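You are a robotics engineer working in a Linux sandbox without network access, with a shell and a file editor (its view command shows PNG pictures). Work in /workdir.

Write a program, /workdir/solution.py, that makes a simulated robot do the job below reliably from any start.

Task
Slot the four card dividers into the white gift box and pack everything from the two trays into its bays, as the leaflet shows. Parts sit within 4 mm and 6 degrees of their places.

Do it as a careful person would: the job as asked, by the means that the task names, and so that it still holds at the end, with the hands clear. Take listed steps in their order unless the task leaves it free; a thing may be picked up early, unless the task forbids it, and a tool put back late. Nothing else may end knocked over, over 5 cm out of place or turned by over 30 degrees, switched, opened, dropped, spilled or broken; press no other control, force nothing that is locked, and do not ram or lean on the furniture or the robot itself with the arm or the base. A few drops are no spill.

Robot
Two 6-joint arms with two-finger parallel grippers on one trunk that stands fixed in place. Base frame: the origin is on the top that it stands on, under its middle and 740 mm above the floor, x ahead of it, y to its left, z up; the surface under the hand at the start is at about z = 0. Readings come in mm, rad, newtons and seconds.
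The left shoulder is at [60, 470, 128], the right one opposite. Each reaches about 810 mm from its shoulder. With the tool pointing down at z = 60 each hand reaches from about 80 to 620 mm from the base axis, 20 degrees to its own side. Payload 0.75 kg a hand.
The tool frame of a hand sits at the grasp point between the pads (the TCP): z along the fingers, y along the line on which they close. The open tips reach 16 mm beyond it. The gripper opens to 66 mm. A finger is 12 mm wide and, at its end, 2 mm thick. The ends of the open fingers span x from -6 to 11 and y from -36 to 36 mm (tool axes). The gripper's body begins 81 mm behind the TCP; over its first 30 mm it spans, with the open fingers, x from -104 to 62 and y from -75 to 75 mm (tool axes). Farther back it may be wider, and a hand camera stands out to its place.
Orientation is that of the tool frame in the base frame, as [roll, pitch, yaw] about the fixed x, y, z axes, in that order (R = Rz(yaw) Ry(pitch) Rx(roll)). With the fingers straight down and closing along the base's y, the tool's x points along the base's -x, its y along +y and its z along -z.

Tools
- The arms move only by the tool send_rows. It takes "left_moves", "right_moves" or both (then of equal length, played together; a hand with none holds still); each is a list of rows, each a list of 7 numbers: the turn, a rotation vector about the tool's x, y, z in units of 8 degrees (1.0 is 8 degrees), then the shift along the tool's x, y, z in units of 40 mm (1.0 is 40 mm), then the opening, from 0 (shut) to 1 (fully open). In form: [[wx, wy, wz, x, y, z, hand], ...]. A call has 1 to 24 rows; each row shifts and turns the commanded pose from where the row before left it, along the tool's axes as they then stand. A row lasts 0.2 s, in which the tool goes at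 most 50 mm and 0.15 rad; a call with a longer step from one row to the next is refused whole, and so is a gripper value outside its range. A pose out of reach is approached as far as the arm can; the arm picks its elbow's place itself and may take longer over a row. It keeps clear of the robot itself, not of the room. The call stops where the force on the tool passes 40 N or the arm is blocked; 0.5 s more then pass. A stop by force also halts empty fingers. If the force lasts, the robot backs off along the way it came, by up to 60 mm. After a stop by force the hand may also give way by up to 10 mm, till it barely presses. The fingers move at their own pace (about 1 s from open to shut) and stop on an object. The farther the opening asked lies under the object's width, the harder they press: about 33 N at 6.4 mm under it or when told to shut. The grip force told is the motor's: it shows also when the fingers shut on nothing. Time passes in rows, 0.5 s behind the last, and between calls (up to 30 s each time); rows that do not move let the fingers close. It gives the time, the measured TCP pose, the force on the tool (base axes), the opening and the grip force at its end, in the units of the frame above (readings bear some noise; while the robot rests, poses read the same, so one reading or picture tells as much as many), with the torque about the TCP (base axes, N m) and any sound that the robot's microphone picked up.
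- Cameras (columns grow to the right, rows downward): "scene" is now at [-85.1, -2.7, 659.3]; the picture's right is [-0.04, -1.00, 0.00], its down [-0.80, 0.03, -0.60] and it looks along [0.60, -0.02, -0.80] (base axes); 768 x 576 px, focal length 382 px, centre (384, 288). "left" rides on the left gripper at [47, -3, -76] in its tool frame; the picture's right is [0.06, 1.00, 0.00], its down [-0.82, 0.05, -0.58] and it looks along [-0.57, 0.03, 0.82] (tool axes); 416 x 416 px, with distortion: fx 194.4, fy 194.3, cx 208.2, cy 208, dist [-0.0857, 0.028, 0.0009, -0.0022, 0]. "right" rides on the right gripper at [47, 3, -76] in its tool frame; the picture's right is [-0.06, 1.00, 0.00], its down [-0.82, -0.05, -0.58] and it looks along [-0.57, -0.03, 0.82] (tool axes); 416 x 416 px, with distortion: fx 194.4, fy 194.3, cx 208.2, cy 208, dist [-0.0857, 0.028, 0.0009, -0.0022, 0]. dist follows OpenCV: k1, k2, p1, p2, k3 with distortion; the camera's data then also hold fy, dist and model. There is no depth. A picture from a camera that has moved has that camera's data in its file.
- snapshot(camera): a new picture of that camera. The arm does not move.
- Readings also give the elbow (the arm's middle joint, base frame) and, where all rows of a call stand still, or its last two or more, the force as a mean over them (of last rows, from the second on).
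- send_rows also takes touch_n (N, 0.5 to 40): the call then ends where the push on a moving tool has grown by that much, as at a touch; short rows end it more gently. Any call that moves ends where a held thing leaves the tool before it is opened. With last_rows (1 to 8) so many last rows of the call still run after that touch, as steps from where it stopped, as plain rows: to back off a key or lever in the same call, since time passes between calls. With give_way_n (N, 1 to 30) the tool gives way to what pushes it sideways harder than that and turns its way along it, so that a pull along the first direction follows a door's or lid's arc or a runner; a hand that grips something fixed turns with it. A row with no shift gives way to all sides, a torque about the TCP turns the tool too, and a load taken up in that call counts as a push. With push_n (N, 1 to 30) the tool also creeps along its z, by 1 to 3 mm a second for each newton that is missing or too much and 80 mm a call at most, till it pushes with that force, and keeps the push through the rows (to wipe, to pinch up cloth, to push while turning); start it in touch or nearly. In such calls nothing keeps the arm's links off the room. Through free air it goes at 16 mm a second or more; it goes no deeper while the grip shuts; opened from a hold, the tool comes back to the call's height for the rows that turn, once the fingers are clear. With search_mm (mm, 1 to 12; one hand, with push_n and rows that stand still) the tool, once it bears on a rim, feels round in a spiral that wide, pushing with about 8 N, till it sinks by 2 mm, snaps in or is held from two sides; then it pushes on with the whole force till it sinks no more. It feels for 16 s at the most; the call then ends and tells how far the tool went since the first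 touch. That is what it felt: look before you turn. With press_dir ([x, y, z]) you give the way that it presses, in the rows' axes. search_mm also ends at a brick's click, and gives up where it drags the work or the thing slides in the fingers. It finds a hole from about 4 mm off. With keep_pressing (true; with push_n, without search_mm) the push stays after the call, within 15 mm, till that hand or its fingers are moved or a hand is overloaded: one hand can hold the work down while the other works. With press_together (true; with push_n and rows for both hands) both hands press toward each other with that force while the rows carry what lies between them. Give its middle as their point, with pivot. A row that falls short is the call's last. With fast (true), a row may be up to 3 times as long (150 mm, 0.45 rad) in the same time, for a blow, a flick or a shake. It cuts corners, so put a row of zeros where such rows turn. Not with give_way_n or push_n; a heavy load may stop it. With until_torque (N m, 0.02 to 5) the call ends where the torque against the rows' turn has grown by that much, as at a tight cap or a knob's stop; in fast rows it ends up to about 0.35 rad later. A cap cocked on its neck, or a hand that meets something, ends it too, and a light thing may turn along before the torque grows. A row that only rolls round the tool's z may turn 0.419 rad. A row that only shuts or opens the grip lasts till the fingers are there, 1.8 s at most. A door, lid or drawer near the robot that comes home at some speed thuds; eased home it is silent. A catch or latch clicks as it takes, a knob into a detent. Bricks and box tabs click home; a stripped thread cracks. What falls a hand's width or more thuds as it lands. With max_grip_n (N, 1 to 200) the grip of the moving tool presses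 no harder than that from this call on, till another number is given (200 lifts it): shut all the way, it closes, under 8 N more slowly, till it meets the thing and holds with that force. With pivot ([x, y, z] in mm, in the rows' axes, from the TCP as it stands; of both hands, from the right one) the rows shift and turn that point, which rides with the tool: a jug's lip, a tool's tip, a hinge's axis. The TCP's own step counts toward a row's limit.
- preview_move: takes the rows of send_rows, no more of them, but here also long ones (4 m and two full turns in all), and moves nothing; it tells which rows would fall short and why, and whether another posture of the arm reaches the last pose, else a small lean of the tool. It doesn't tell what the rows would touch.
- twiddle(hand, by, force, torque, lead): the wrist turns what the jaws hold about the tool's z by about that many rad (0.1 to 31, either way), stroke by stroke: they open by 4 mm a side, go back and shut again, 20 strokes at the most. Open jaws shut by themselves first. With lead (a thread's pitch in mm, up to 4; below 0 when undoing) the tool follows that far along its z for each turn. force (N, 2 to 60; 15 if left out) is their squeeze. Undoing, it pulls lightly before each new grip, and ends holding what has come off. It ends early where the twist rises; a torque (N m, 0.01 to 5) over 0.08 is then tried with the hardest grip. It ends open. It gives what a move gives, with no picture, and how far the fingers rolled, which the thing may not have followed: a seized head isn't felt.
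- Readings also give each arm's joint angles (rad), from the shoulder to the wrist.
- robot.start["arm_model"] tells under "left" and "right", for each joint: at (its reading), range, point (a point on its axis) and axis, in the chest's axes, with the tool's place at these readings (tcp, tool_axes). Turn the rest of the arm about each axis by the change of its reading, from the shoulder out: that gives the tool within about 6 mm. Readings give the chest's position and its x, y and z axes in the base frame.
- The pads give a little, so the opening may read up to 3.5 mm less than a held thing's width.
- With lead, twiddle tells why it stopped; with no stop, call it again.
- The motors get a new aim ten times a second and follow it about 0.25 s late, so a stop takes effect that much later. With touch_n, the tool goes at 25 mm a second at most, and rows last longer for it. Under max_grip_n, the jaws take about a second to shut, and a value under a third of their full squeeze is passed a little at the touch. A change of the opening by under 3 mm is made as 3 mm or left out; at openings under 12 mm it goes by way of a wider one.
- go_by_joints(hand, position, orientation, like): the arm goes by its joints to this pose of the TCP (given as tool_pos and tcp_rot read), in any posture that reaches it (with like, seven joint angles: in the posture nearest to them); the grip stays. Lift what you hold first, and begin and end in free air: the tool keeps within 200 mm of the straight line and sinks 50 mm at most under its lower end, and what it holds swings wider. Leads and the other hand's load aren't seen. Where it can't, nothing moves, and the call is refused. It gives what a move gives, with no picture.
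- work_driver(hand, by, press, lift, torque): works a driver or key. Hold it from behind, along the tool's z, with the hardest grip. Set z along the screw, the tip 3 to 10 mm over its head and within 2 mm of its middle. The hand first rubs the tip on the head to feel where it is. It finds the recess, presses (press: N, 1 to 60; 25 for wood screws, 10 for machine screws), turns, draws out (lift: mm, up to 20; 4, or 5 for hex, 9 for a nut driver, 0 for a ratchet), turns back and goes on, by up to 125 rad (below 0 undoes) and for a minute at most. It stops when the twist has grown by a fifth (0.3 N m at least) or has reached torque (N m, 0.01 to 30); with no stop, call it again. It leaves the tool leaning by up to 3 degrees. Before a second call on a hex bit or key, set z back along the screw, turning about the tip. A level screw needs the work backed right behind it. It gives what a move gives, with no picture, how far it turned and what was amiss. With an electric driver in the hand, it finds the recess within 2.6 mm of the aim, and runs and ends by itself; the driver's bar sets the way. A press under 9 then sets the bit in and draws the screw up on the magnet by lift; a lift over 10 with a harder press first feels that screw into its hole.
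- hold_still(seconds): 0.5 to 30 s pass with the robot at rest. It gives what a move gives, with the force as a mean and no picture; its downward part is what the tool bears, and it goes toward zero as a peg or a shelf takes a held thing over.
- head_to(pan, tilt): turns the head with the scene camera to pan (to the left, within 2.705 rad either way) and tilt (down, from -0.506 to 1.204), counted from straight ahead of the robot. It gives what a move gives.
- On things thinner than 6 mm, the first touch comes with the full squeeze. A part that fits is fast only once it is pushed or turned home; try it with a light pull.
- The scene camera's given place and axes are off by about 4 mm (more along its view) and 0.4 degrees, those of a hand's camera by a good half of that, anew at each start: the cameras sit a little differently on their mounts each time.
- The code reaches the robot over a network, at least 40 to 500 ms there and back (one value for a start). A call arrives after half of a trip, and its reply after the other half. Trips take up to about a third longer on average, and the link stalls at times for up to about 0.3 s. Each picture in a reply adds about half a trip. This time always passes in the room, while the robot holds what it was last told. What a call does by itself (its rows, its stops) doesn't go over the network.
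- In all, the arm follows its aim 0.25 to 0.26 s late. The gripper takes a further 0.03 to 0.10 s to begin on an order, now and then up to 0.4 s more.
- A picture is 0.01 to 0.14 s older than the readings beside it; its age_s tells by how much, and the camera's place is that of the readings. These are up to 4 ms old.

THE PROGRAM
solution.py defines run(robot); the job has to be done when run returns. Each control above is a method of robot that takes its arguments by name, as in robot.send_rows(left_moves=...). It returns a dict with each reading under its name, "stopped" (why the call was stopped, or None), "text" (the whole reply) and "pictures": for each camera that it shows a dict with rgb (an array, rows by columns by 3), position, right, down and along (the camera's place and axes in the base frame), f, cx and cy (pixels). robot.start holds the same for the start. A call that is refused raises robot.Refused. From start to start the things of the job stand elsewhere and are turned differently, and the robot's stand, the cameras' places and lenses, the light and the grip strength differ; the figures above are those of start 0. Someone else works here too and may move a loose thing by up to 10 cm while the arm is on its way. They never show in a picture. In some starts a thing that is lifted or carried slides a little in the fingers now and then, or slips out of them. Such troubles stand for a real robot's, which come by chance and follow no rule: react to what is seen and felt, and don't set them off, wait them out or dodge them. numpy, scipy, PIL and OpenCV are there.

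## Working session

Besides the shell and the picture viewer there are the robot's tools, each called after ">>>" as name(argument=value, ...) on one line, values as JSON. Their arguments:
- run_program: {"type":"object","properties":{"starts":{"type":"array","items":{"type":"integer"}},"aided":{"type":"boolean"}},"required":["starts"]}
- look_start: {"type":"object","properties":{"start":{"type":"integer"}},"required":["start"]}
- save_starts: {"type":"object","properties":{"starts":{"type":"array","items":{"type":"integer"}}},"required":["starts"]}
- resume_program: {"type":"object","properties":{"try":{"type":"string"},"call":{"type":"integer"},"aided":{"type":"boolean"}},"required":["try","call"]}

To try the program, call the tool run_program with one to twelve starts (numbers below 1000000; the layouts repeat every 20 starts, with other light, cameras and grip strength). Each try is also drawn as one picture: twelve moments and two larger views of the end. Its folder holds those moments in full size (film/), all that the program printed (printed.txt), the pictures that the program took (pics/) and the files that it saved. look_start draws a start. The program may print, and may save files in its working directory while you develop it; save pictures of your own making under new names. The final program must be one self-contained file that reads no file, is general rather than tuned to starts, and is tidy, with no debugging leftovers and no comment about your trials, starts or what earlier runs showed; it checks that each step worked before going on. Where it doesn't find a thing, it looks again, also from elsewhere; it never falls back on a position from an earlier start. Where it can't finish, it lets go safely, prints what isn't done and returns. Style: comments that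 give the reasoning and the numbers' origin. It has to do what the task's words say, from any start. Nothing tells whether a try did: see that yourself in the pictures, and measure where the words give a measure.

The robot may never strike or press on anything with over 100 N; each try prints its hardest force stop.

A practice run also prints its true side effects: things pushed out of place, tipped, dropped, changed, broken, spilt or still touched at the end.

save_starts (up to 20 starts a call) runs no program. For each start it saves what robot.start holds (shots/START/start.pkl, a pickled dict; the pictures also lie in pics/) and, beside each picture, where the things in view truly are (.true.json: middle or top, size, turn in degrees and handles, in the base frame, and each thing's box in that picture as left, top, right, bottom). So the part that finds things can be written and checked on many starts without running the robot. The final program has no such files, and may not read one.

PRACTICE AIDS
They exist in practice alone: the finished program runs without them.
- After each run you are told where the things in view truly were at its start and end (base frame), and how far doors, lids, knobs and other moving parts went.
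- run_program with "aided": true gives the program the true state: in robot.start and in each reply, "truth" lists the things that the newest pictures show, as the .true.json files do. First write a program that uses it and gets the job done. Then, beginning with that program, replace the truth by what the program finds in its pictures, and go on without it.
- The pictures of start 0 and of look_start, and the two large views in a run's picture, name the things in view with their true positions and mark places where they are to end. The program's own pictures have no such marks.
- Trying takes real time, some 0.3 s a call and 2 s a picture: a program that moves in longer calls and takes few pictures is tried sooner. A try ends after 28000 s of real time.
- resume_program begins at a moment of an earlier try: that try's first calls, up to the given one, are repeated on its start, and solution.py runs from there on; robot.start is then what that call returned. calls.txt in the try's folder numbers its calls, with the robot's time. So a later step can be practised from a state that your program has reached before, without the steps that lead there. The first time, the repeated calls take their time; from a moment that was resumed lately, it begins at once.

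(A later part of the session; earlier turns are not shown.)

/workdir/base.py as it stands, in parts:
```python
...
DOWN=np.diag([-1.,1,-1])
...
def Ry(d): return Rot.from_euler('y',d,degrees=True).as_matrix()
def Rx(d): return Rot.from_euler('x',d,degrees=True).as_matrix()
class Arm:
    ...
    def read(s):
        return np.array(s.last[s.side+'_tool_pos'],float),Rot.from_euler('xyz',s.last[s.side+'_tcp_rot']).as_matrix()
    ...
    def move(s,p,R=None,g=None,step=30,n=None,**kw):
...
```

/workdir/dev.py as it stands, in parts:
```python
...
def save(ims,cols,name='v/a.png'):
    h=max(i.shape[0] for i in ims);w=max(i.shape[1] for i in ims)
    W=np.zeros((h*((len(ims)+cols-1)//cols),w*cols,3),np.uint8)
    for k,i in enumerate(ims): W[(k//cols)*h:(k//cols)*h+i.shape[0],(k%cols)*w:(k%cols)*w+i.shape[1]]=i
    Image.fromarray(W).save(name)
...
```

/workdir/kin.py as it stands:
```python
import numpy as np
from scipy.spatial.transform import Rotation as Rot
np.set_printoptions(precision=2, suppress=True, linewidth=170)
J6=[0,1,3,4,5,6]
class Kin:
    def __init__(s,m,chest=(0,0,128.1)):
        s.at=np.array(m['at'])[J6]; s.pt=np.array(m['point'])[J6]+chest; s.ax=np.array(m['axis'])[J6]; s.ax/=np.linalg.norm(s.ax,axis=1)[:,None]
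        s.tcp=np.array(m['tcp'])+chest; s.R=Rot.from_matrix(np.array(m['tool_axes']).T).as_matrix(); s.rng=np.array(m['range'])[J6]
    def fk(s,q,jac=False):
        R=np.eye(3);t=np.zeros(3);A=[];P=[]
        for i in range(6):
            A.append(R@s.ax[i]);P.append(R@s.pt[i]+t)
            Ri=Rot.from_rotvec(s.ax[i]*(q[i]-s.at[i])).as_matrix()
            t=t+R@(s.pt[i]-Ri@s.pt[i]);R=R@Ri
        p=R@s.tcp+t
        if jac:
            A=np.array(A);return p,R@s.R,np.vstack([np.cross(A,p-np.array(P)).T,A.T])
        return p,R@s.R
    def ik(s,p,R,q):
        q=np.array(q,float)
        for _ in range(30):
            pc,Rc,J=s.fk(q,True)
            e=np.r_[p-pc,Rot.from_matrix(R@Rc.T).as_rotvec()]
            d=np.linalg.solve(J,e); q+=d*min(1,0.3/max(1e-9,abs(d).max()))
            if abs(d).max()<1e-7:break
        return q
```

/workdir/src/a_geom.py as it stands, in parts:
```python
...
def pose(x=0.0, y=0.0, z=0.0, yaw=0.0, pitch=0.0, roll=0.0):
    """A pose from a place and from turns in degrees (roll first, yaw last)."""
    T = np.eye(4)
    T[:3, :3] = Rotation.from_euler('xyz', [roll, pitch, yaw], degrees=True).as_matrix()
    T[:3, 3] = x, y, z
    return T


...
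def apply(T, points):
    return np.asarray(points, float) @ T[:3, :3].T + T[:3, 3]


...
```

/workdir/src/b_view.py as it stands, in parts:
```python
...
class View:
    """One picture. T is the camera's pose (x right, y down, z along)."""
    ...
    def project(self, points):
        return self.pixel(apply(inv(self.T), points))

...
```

View /workdir/v/a.png

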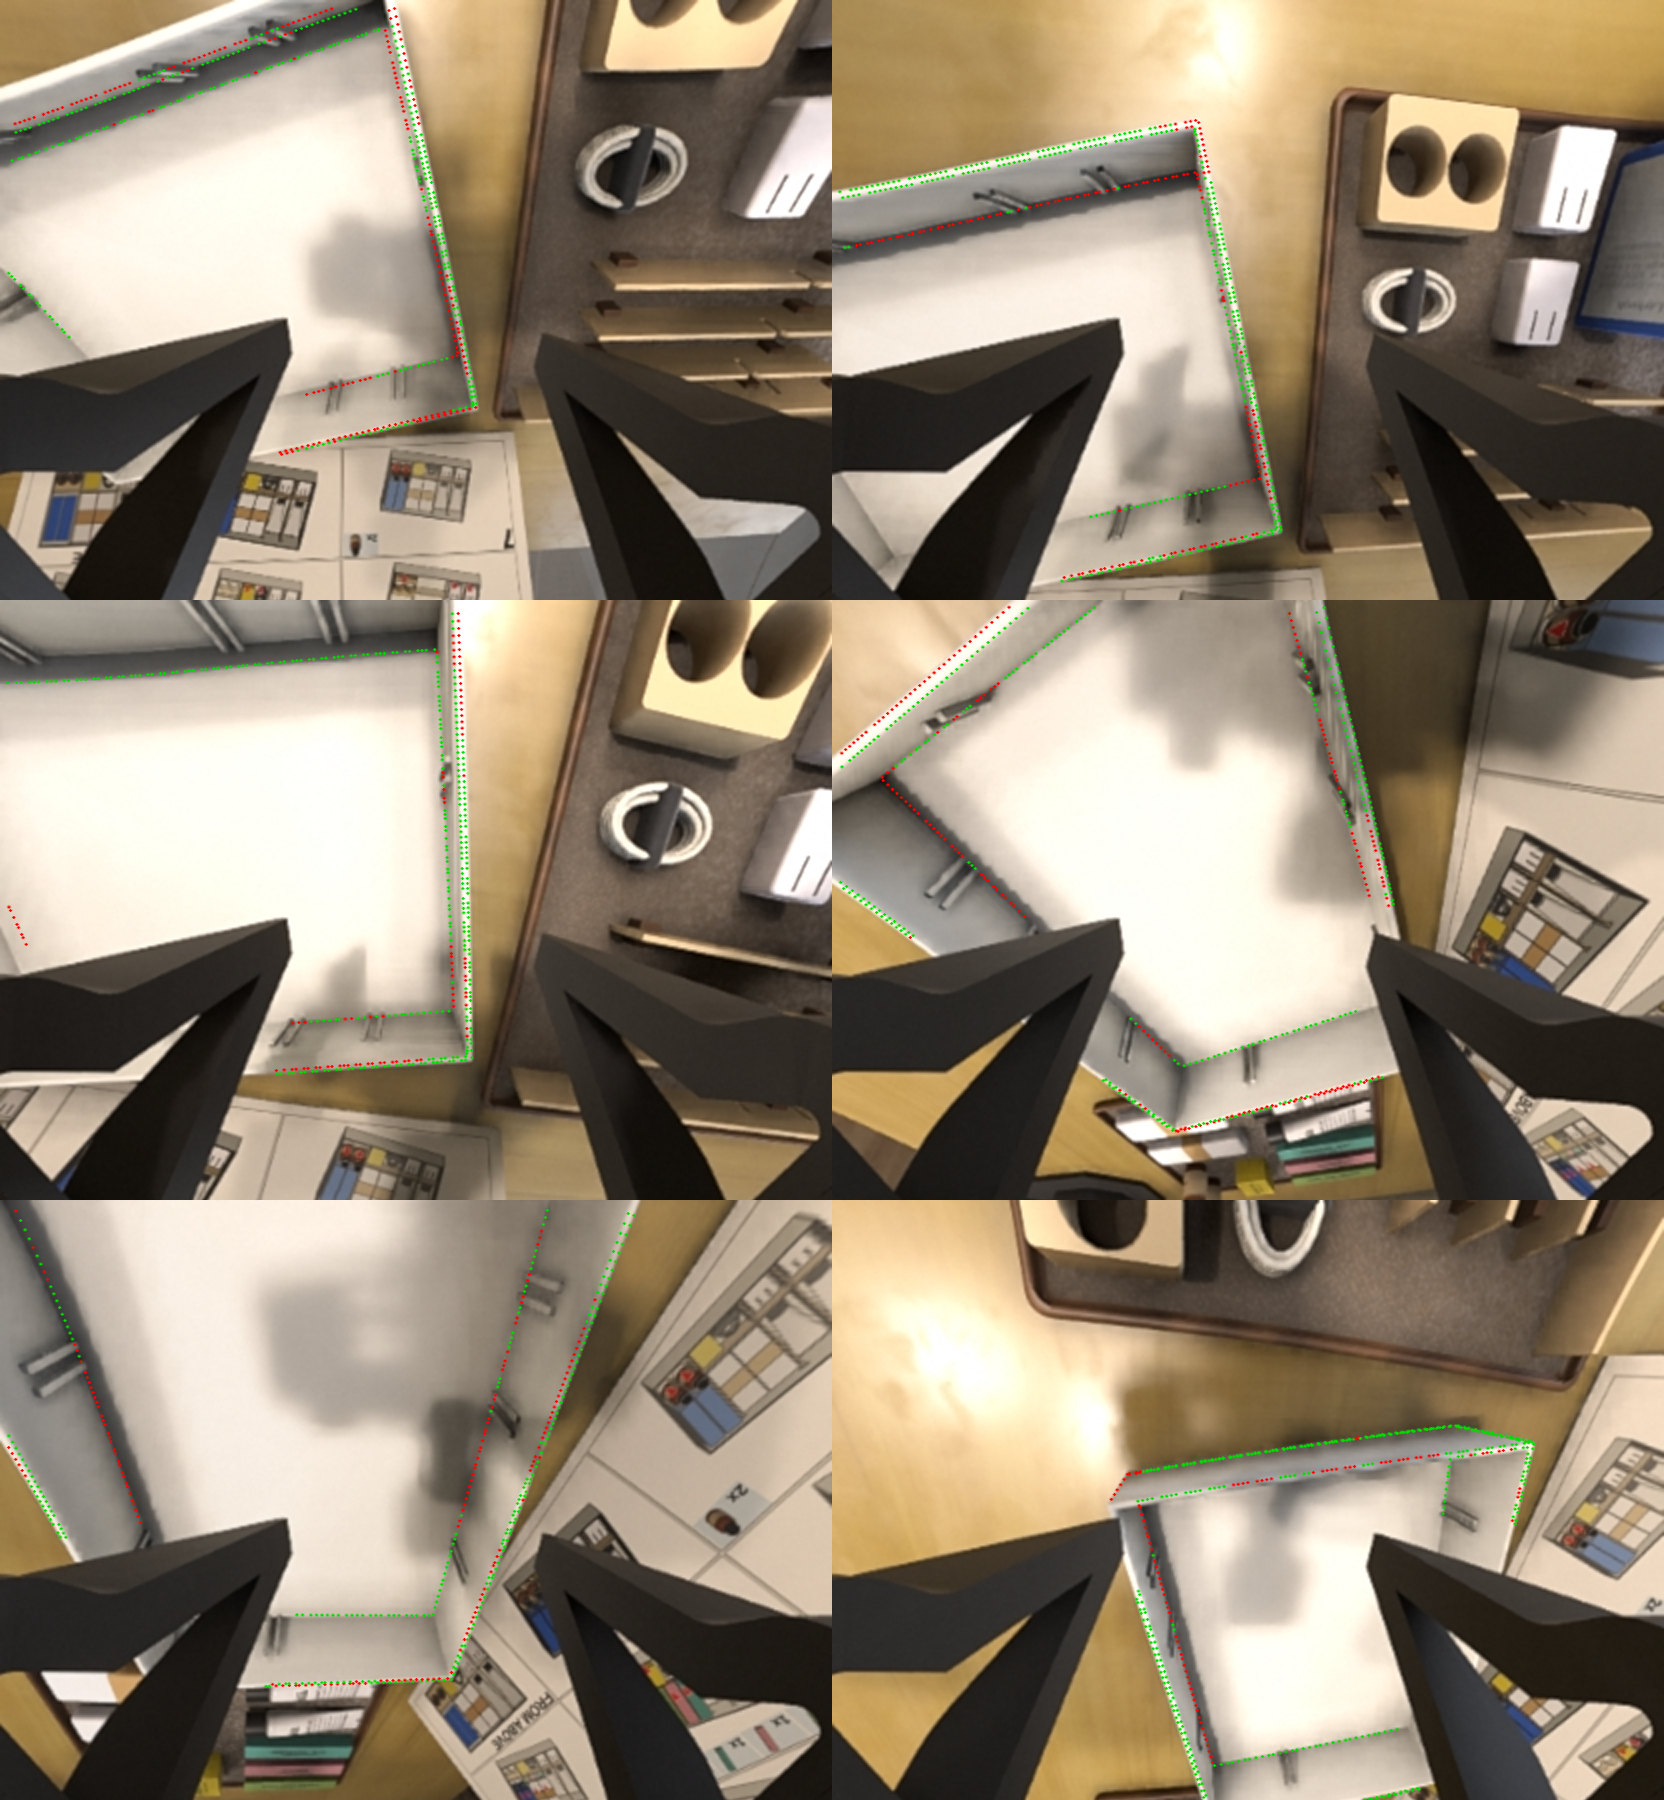

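```bash
cd /workdir; cat >> dev.py <<'EOF'
def ortho(view,T,xr,yr,z,res=0.5,grid=10,lab=20):
    """picture of plane z in frame T; up=+x, left=+y"""
    xs=np.arange(xr[1],xr[0],-res)-res/2; ys=np.arange(yr[1],yr[0],-res)-res/2
    X,Y=np.meshgrid(xs,ys,indexing='ij'); uv=view.project(apply(T,np.stack([X,Y,X*0+z],-1))).astype(np.float32)
    im=cv2.remap(view.rgb,uv,None,cv2.INTER_CUBIC)
    if grid:
        for x in range(int(np.ceil(xr[0]/grid))*grid,int(xr[1])+1,grid):
            for y in range(int(np.ceil(yr[0]/grid))*grid,int(yr[1])+1,grid):
                r,c=int(round((xr[1]-x)/res)),int(round((yr[1]-y)/res)); im[max(r-1,0):r+1,max(c-1,0):c+1]=(255,0,0) if x%50 or y%50 else (0,0,255)
        for x in range(int(np.ceil(xr[0]/lab))*lab,int(xr[1])+1,lab): cv2.putText(im,str(x),(0,int((xr[1]-x)/res)+4),0,0.4,(0,255,255),1)
        for y in range(int(np.ceil(yr[0]/lab))*lab,int(yr[1])+1,lab): cv2.putText(im,str(y),(int((yr[1]-y)/res)-12,12),0,0.4,(0,255,255),1)
    return im
EOF
cat > t3.py <<'EOF'
from dev import *
v=View(pickle.load(open('shots/17/start.pkl','rb'))['pictures']['scene']); print(v.f,v.T)
for t in json.load(open('shots/17/pics/000_scene.true.json'))['things']: print(t['name'],t['centre'],t['yaw'])
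th=json.load(open('shots/17/pics/000_scene.true.json'))['things']
ld=[t for t in th if t['name']=='long divider'][0]; tea=[t for t in th if t['name']=='tea carton'][0]
A=pose(ld['centre'][0],ld['centre'][1],0,ld['yaw']+90); B=pose(tea['centre'][0],tea['centre'][1],0,tea['yaw'])
save([ortho(v,A,(-280,40),(-160,160),8,0.4),ortho(v,B,(-130,190),(-80,240),20,0.4)],2)
EOF
rm -f v/a.png; python3 t3.py
```

```text
[399. 399.] [[ -0.09  -0.89   0.45 -96.7 ]
 [ -1.     0.08  -0.04  -5.9 ]
 [  0.    -0.45  -0.89 646.9 ]
 [  0.     0.     0.     1.  ]]
white gift box [289.0, -51.0, 31.0] -87.0
short divider [438.0, 280.0, 22.0] -90.0
short divider [406.0, 280.0, 22.0] -90.0
short divider [374.0, 281.0, 22.0] -90.0
long divider [471.0, 280.0, 22.0] -90.0
bottle insert [255.0, 194.0, 19.0] -90.0
gift bottle [247.0, -407.0, 46.0] -91.0
gift bottle [246.0, -467.0, 46.0] -91.0
spare battery [283.0, 389.0, 36.0] -90.0
travel charger [318.0, 273.0, 16.0] -90.0
cream gift tube [420.0, -256.0, 18.0] -91.0
spare battery [282.0, 331.0, 36.0] -90.0
travel charger [254.0, 274.0, 16.0] -90.0
cream gift tube [419.0, -320.0, 18.0] -91.0
coiled cable [321.0, 193.0, 13.0] 0.0
tea carton [319.0, -438.0, 19.0] -1.0
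```

View /workdir/v/a.png

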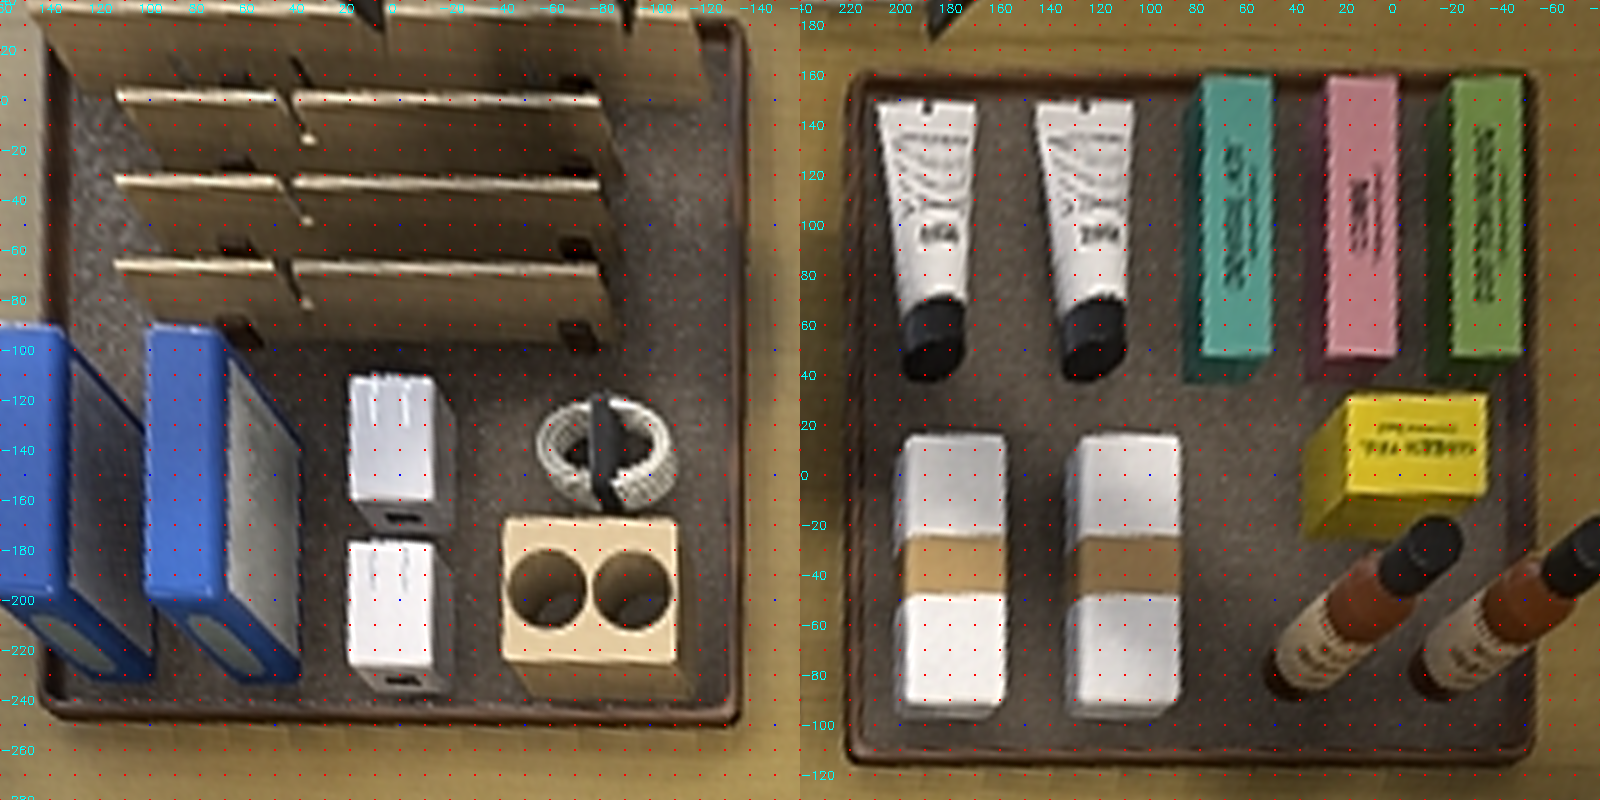

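```bash
cd /workdir; cat base.py kin.py > solution.py; sed -i 's/^        print(s.side.*$//' solution.py; cat >> solution.py <<'EOF'
def run(robot):
    log=[]
    L=Arm(robot,'left'); Rr=Arm(robot,'right')
    for A in (L,Rr): A.K=Kin(robot.start['arm_model'][A.side])
    def gbj(A,p,R):
        A.last=robot.go_by_joints(hand=A.side,position=[float(v) for v in p],orientation=[float(v) for v in Rot.from_matrix(R).as_euler('xyz')])
        A.p=np.array(p,float);A.R=R
    rng=np.random.default_rng(1)
    gbj(Rr,[250,-20,110+60],DOWN); 
    gbj(Rr,[380,-100,115],Ry(-10)@DOWN);gbj(L,[330,130,125],Rx(-10)@DOWN)
    for A in (L,Rr):
        A.q0=A.K.ik(A.p,A.R,np.array(A.last[A.side+'_joint angles'])[J6]); A.q=A.q0.copy()
    amp=np.array([8,30,18,16,16,16])/1000
    for i in range(420):
        mode=i//70
        rows={};path={}
        for A in (L,Rr):
            tgt=np.clip(A.q+rng.uniform(-1,1,6)*amp*(1 if mode!=1 else 3)*(rng.uniform(size=6)<0.8),A.q0-2.5*amp,A.q0+2.5*amp)
            if mode in (0,1): P=[tgt]
            elif mode==2: P=[tgt,tgt,tgt,tgt]
            elif mode==3: P=[tgt+rng.uniform(-1,1,6)*amp,tgt]
            elif mode==4: P=[tgt+amp*k for k in (1.0,-0.9,0.8,-0.7,0.6,-0.5,0.4,-0.3,0.2,0)]
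            else: P=[A.q+(tgt-A.q)*k/4 for k in (1,2,3,4)]
            rows[A.side+'_moves']=[r for q in P for r in A.rows(*A.K.fk(q),1.0,n=1)]; path[A.side]=P; A.q=tgt
        r=robot.send_rows(**rows)
        e=dict(mode=mode,path=path,r={k:v for k,v in r.items() if k not in('pictures','text')})
        if i%5==0: e['r2']={k:v for k,v in robot.hold_still(seconds=1.5).items() if k not in('pictures','text')}
        log.append(e)
    pickle.dump((robot.start['arm_model'],log),open('log.pkl','wb'))
EOF
```

```text
(no output)
```

>>> run_program(starts=[0,7])

```text
start 0: the program crashed; ended at 109 s after 102 calls; force stops 0; side effects: none; picture: runs/007_start0/film.png
truly, at the start (base frame, mm): white gift box middle [377.0, -21.0, 31.0], turned -78.0 degrees; short divider middle [442.0, 290.0, 22.0], turned -90.0 degrees; short divider middle [410.0, 290.0, 22.0], turned -90.0 degrees; short divider middle [378.0, 291.0, 22.0], turned -90.0 degrees; long divider middle [475.0, 290.0, 22.0], turned -90.0 degrees; bottle insert middle [259.0, 204.0, 19.0], turned -90.0 degrees; gift bottle middle [255.0, -384.0, 46.0], turned -87.0 degrees; gift bottle middle [258.0, -444.0, 46.0], turned -87.0 degrees; spare battery middle [287.0, 399.0, 36.0], turned -90.0 degrees; travel charger middle [322.0, 283.0, 16.0], turned -90.0 degrees; cream gift tube middle [418.0, -223.0, 18.0], turned -87.0 degrees; spare battery middle [286.0, 341.0, 36.0], turned -90.0 degrees; travel charger middle [258.0, 284.0, 16.0], turned -90.0 degrees; cream gift tube middle [422.0, -287.0, 18.0], turned -87.0 degrees; coiled cable middle [325.0, 203.0, 13.0], turned 0.0 degrees; tea carton middle [329.0, -411.0, 19.0], turned 3.0 degrees
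truly, at the end (base frame, mm): white gift box middle [377.0, -21.0, 31.0], turned -78.0 degrees; short divider middle [442.0, 290.0, 22.0], turned -90.0 degrees; short divider middle [410.0, 290.0, 22.0], turned -90.0 degrees; short divider middle [378.0, 291.0, 22.0], turned -90.0 degrees; long divider middle [475.0, 290.0, 22.0], turned -90.0 degrees; bottle insert middle [259.0, 204.0, 19.0], turned -90.0 degrees; gift bottle middle [255.0, -384.0, 46.0], turned -87.0 degrees; gift bottle middle [258.0, -444.0, 46.0], turned -87.0 degrees; spare battery middle [287.0, 399.0, 36.0], turned -90.0 degrees; travel charger middle [322.0, 283.0, 16.0], turned -90.0 degrees; cream gift tube middle [418.0, -223.0, 18.0], turned -87.0 degrees; spare battery middle [286.0, 341.0, 36.0], turned -90.0 degrees; travel charger middle [258.0, 284.0, 16.0], turned -90.0 degrees; cream gift tube middle [422.0, -287.0, 18.0], turned -87.0 degrees; coiled cable middle [325.0, 203.0, 13.0], turned 0.0 degrees; tea carton middle [329.0, -411.0, 19.0], turned 3.0 degrees
Traceback (most recent call last):
  File "solution.py", line 83, in run
    r=robot.send_rows(**rows)
Refused: row 1 steps farther than a row can; nothing moved

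start 7: the program crashed; ended at 110 s after 102 calls; force stops 0; side effects: none; picture: runs/007_start7/film.png
truly, at the start (base frame, mm): white gift box middle [340.0, -36.0, 31.0], turned -85.0 degrees; short divider middle [436.0, 261.0, 22.0], turned -89.0 degrees; short divider middle [404.0, 261.0, 22.0], turned -89.0 degrees; short divider middle [372.0, 260.0, 22.0], turned -89.0 degrees; long divider middle [468.0, 262.0, 22.0], turned -89.0 degrees; bottle insert middle [255.0, 170.0, 19.0], turned -89.0 degrees; gift bottle middle [250.0, -387.0, 46.0], turned -89.0 degrees; gift bottle middle [251.0, -447.0, 46.0], turned -89.0 degrees; spare battery middle [278.0, 367.0, 36.0], turned -89.0 degrees; travel charger middle [316.0, 251.0, 16.0], turned -89.0 degrees; cream gift tube middle [419.0, -233.0, 18.0], turned -89.0 degrees; spare battery middle [279.0, 309.0, 36.0], turned -89.0 degrees; travel charger middle [252.0, 250.0, 16.0], turned -89.0 degrees; cream gift tube middle [420.0, -297.0, 18.0], turned -89.0 degrees; coiled cable middle [321.0, 171.0, 13.0], turned 1.0 degrees; tea carton middle [322.0, -417.0, 19.0], turned 1.0 degrees
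truly, at the end (base frame, mm): white gift box middle [340.0, -36.0, 31.0], turned -85.0 degrees; short divider middle [436.0, 261.0, 22.0], turned -89.0 degrees; short divider middle [404.0, 261.0, 22.0], turned -89.0 degrees; short divider middle [372.0, 260.0, 22.0], turned -89.0 degrees; long divider middle [468.0, 262.0, 22.0], turned -89.0 degrees; bottle insert middle [255.0, 170.0, 19.0], turned -89.0 degrees; gift bottle middle [250.0, -387.0, 46.0], turned -89.0 degrees; gift bottle middle [251.0, -447.0, 46.0], turned -89.0 degrees; spare battery middle [278.0, 367.0, 36.0], turned -89.0 degrees; travel charger middle [316.0, 251.0, 16.0], turned -89.0 degrees; cream gift tube middle [419.0, -233.0, 18.0], turned -89.0 degrees; spare battery middle [279.0, 309.0, 36.0], turned -89.0 degrees; travel charger middle [252.0, 250.0, 16.0], turned -89.0 degrees; cream gift tube middle [420.0, -297.0, 18.0], turned -89.0 degrees; coiled cable middle [321.0, 171.0, 13.0], turned 1.0 degrees; tea carton middle [322.0, -417.0, 19.0], turned 1.0 degrees
Traceback (most recent call last):
  File "solution.py", line 83, in run
    r=robot.send_rows(**rows)
Refused: row 1 steps farther than a row can; nothing moved
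```

```bash
cd /workdir; cat > an3.py <<'EOF'
import pickle,sys
from kin import *
def getq(K,r,side):
    q=np.array(r[side+'_joint angles'])[J6]
    return K.ik(np.array(r[side+'_tool_pos']),Rot.from_euler('xyz',r[side+'_tcp_rot']).as_matrix(),q),q
D={}
for s in (0,7):
    am,log=pickle.load(open(f'runs/007_start{s}/log.pkl','rb'))
    for side in ('left','right'):
        K=Kin(am[side]); prev=None; rows=[]; cr=[]; dj=[]
        for e in log:
            q,qj=getq(K,e['r'],side); qc=e['path'][side][-1]; dj.append(q-qj)
            if prev is not None: rows.append((e['mode'],prev*1000,np.array(e['path'][side])*1000,q*1000))
            prev=q
            if 'r2' in e: prev=getq(K,e['r2'],side)[0]; cr.append(np.r_[e['mode'],(prev-q)*1000,np.array(e['r2'][side+'_tool_pos'])-e['r'][side+'_tool_pos']])
        D[s,side]=rows; cr=np.array(cr)
        print(s,side,'ik-joint sd',np.std(dj,0)*1000)
        for m in (0,2,4): print('   creep rms mode',m,np.sqrt((cr[cr[:,0]==m,1:]**2).mean(0)))
        print('   dither: qc-q mean',np.mean([r[2][-1]-r[3] for r in rows if r[0]==4],0),'sd',np.std([r[2][-1]-r[3] for r in rows if r[0]==4],0))
pickle.dump(D,open('fric.pkl','wb'))
import cv2
W=np.full((4*260,6*300,3),255,np.uint8)
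for k,key in enumerate(D):
    for j in range(6):
        sc=(5,1.6,2.4,2.8,2.8,2.8)[j]; o=np.array([j*300+150,k*260+130])
        for g in range(-100,101,10):
            if abs(g*sc)<148: cv2.line(W,(int(o[0]+g*sc),o[1]-125),(int(o[0]+g*sc),o[1]+125),(225,225,225) if g else (0,0,0))
            if abs(g*sc*1.5)<125: cv2.line(W,(o[0]-145,int(o[1]-g*sc*1.5)),(o[0]+145,int(o[1]-g*sc*1.5)),(225,225,225) if g else (0,0,0))
        for m,q0,P,q in D[key]:
            if m in (0,1,2,5):
                x=(P[-1][j]-q0[j])*sc; y=(P[-1][j]-q[j])*sc*1.5
                if abs(x)<148 and abs(y)<128: cv2.circle(W,(int(o[0]+x),int(o[1]-y)),2,{0:(0,0,255),1:(0,0,255),2:(0,160,0),5:(255,0,0)}[m],-1)
cv2.imwrite('v/a.png',W)
EOF
rm -f v/a.png; python3 an3.py
```

```text
Traceback (most recent call last):
  File "/workdir/an3.py", line 8, in <module>
    am,log=pickle.load(open(f'runs/007_start{s}/log.pkl','rb'))
                       ~~~~^^^^^^^^^^^^^^^^^^^^^^^^^^^^^^^^^^^
FileNotFoundError: [Errno 2] No such file or directory: 'runs/007_start0/log.pkl'
```

View /workdir/v/a.png

```text
The path /workdir/v/a.png does not exist. Please provide a valid path.
```

```bash
cd /workdir; python3 - <<'EOF'
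s=open('solution.py').read()
s=s.replace("(1 if mode!=1 else 3)","(1 if mode!=1 else 1.7)").replace("A.q+rng","A.q+rng")
s=s.replace("[tgt+amp*k for k in","[tgt+0.8*amp*k for k in").replace("r=robot.send_rows(**rows)","r=robot.send_rows(fast=False,**rows) if max(np.linalg.norm(x[3:6]) for v in rows.values() for x in v)<1.24 and max(np.linalg.norm(x[:3]) for v in rows.values() for x in v)<1.06 else robot.send_rows(fast=True,**rows)")
s+='''
    pics=[]
    def snap(A,tag,cams=None):
        r=robot.hold_still(seconds=1.0)
        pics.append(dict(side=A.side,tag=tag,r={k:v for k,v in r.items() if k not in('pictures','text')},pic=robot.snapshot(camera=A.side)['pictures'][A.side]))
    def go(A,p,R,g=None):
        assert np.linalg.norm(np.array(p)-R[:,2]*200-[60,470*(1 if A is L else -1),128])<588,(p,)
        A.move(p,R,g)
    bx,by=(377,-21) if robot.start['left_tool_pos'][0]>319 and robot.start['left_tool_pos'][0]<321 else (340,-36)
    for A,O,sg in ((L,Rr,1),(Rr,L,-1)):
        go(O,[250,-330*sg,200],DOWN)
        go(A,[bx-40,by+50*sg,130],Rz(-90*sg)@DOWN); go(A,[bx-20,by+30*sg,105],Rz(-90*sg)@Ry(-5)@DOWN)
        for g in (1,0.75,0.55,0.4,0.25,0.1,0):
            A.move(A.p,g=g,n=4); snap(A,'finger')
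        A.move(A.p+[0,30*sg,40],g=1)
    go(Rr,[250,-330,200],DOWN)
    go(L,[290,125,170],Rz(-90)@Ry(-45)@DOWN)
    for yaw,g in ((0,1),(90,1),(90,0.4),(45,0.4),(-90,0.4)):
        go(Rr,[290,-80,150],Rz(yaw)@DOWN,g); go(Rr,[290,-5,150],Rz(yaw)@DOWN,g); snap(L,'other'); go(Rr,[290,-80,150],Rr.R)
    go(Rr,[250,-330,200],DOWN,1); go(L,[250,330,200],DOWN)
    pics.append(dict(side='scene',tag='scene',pic=robot.snapshot(camera='scene')['pictures']['scene']))
    for A,sg in ((L,1),(Rr,-1)):
        for i in range(26):
            while True:
                p=np.array([rng.uniform(290,450),sg*rng.uniform(170,420),rng.uniform(115,160)]) if i<16 else np.array([bx+rng.uniform(-50,60),by+sg*rng.uniform(-20,110),rng.uniform(105,130)])
                R=Rz(rng.uniform(-25,25)+(0 if i<8 or i>=21 else -90*sg))@Rx(rng.uniform(-12,12))@Ry(rng.uniform(-15,20))@DOWN
                if sg<0 and p[1]<-330: p[2]+=20
                if np.linalg.norm(p-R[:,2]*200-[60,470*sg,128])<575: break
            if A.p[2]<135: go(A,A.p+[0,0,10],A.R)
            go(A,p,R); snap(A,'snap')
        go(A,[250,330*sg,200],DOWN)
    pickle.dump(pics,open('pics.pkl','wb'))
'''
open('solution.py','w').write(s)
EOF
```

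```text
(no output)
```

>>> run_program(starts=[0,7])

```text
start 0: the program ran to its end; ended at 1093 s after 775 calls; force stops 0; side effects: none; picture: runs/008_start0/film.png
truly, at the start (base frame, mm): white gift box middle [377.0, -21.0, 31.0], turned -78.0 degrees; short divider middle [442.0, 290.0, 22.0], turned -90.0 degrees; short divider middle [410.0, 290.0, 22.0], turned -90.0 degrees; short divider middle [378.0, 291.0, 22.0], turned -90.0 degrees; long divider middle [475.0, 290.0, 22.0], turned -90.0 degrees; bottle insert middle [259.0, 204.0, 19.0], turned -90.0 degrees; gift bottle middle [255.0, -384.0, 46.0], turned -87.0 degrees; gift bottle middle [258.0, -444.0, 46.0], turned -87.0 degrees; spare battery middle [287.0, 399.0, 36.0], turned -90.0 degrees; travel charger middle [322.0, 283.0, 16.0], turned -90.0 degrees; cream gift tube middle [418.0, -223.0, 18.0], turned -87.0 degrees; spare battery middle [286.0, 341.0, 36.0], turned -90.0 degrees; travel charger middle [258.0, 284.0, 16.0], turned -90.0 degrees; cream gift tube middle [422.0, -287.0, 18.0], turned -87.0 degrees; coiled cable middle [325.0, 203.0, 13.0], turned 0.0 degrees; tea carton middle [329.0, -411.0, 19.0], turned 3.0 degrees
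truly, at the end (base frame, mm): white gift box middle [378.0, -25.0, 31.0], turned -78.0 degrees; short divider middle [442.0, 290.0, 22.0], turned -90.0 degrees; short divider middle [410.0, 290.0, 22.0], turned -90.0 degrees; short divider middle [378.0, 291.0, 22.0], turned -90.0 degrees; long divider middle [475.0, 290.0, 22.0], turned -90.0 degrees; bottle insert middle [259.0, 204.0, 19.0], turned -90.0 degrees; gift bottle middle [255.0, -384.0, 46.0], turned -87.0 degrees; gift bottle middle [258.0, -444.0, 46.0], turned -87.0 degrees; spare battery middle [287.0, 399.0, 36.0], turned -90.0 degrees; travel charger middle [322.0, 283.0, 16.0], turned -90.0 degrees; cream gift tube middle [418.0, -223.0, 18.0], turned -87.0 degrees; spare battery middle [286.0, 341.0, 36.0], turned -90.0 degrees; travel charger middle [258.0, 284.0, 16.0], turned -90.0 degrees; cream gift tube middle [422.0, -287.0, 18.0], turned -87.0 degrees; coiled cable middle [325.0, 203.0, 13.0], turned 0.0 degrees; tea carton middle [329.0, -411.0, 19.0], turned 3.0 degrees

start 7: the program ran to its end; ended at 1102 s after 777 calls; force stops 0; side effects: none; picture: runs/008_start7/film.png
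truly, at the start (base frame, mm): white gift box middle [340.0, -36.0, 31.0], turned -85.0 degrees; short divider middle [436.0, 261.0, 22.0], turned -89.0 degrees; short divider middle [404.0, 261.0, 22.0], turned -89.0 degrees; short divider middle [372.0, 260.0, 22.0], turned -89.0 degrees; long divider middle [468.0, 262.0, 22.0], turned -89.0 degrees; bottle insert middle [255.0, 170.0, 19.0], turned -89.0 degrees; gift bottle middle [250.0, -387.0, 46.0], turned -89.0 degrees; gift bottle middle [251.0, -447.0, 46.0], turned -89.0 degrees; spare battery middle [278.0, 367.0, 36.0], turned -89.0 degrees; travel charger middle [316.0, 251.0, 16.0], turned -89.0 degrees; cream gift tube middle [419.0, -233.0, 18.0], turned -89.0 degrees; spare battery middle [279.0, 309.0, 36.0], turned -89.0 degrees; travel charger middle [252.0, 250.0, 16.0], turned -89.0 degrees; cream gift tube middle [420.0, -297.0, 18.0], turned -89.0 degrees; coiled cable middle [321.0, 171.0, 13.0], turned 1.0 degrees; tea carton middle [322.0, -417.0, 19.0], turned 1.0 degrees
truly, at the end (base frame, mm): white gift box middle [340.0, -36.0, 31.0], turned -85.0 degrees; short divider middle [436.0, 261.0, 22.0], turned -89.0 degrees; short divider middle [404.0, 261.0, 22.0], turned -89.0 degrees; short divider middle [372.0, 260.0, 22.0], turned -89.0 degrees; long divider middle [468.0, 262.0, 22.0], turned -89.0 degrees; bottle insert middle [255.0, 170.0, 19.0], turned -89.0 degrees; gift bottle middle [250.0, -387.0, 46.0], turned -89.0 degrees; gift bottle middle [251.0, -447.0, 46.0], turned -89.0 degrees; spare battery middle [278.0, 367.0, 36.0], turned -89.0 degrees; travel charger middle [316.0, 251.0, 16.0], turned -89.0 degrees; cream gift tube middle [419.0, -233.0, 18.0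], turned -89.0 degrees; spare battery middle [279.0, 309.0, 36.0], turned -89.0 degrees; travel charger middle [252.0, 250.0, 16.0], turned -89.0 degrees; cream gift tube middle [420.0, -297.0, 18.0], turned -89.0 degrees; coiled cable middle [321.0, 171.0, 13.0], turned 1.0 degrees; tea carton middle [322.0, -417.0, 19.0], turned 1.0 degrees
```

```bash
cd /workdir; sed -i 's/007_start/008_start/' an3.py; rm -f v/a.png; python3 an3.py
```

```text
0 left ik-joint sd [0.7  0.77 0.95 0.85 1.02 0.97]
   creep rms mode 0 [0.25 0.82 1.31 2.1  1.59 1.18 0.34 0.41 0.29]
   creep rms mode 2 [0.12 0.18 0.3  0.4  0.5  0.28 0.   0.03 0.  ]
   creep rms mode 4 [0.32 0.61 0.97 1.89 1.06 0.48 0.34 0.21 0.04]
   dither: qc-q mean [  0.65 -17.5   -3.03  -0.32  -8.82  -0.36] sd [1.62 7.59 3.06 1.64 3.56 2.46]
0 right ik-joint sd [0.67 0.82 1.1  0.88 1.14 1.01]
   creep rms mode 0 [0.61 0.35 1.06 1.02 0.86 1.12 0.15 0.29 0.27]
   creep rms mode 2 [0.05 0.06 0.09 0.01 0.02 0.05 0.03 0.   0.  ]
   creep rms mode 4 [0.24 0.22 0.46 0.48 0.5  0.42 0.07 0.05 0.06]
   dither: qc-q mean [ -0.32 -28.3   -6.03  -0.11   1.42  -0.05] sd [1.4  9.   3.72 1.3  2.94 2.27]
7 left ik-joint sd [0.7  0.77 0.97 0.9  1.04 1.02]
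   creep rms mode 0 [0.59 0.7  0.99 2.04 0.76 2.25 0.3  0.27 0.29]
   creep rms mode 2 [0. 0. 0. 0. 0. 0. 0. 0. 0.]
   creep rms mode 4 [0.19 0.27 0.43 0.45 1.18 0.2  0.11 0.11 0.05]
   dither: qc-q mean [  0.74 -18.2   -3.12  -0.23  -7.81   0.82] sd [1.47 8.36 3.41 1.68 3.87 2.72]
7 right ik-joint sd [0.67 0.85 1.13 0.86 1.13 0.92]
   creep rms mode 0 [0.7  0.89 0.77 1.81 1.44 0.94 0.2  0.21 0.34]
   creep rms mode 2 [0. 0. 0. 0. 0. 0. 0. 0. 0.]
   creep rms mode 4 [0.24 0.32 0.62 0.67 0.63 0.88 0.09 0.1  0.06]
   dither: qc-q mean [ -0.67 -28.5   -7.43   0.43   3.43  -1.49] sd [1.2  9.29 3.23 1.39 3.   2.25]
```

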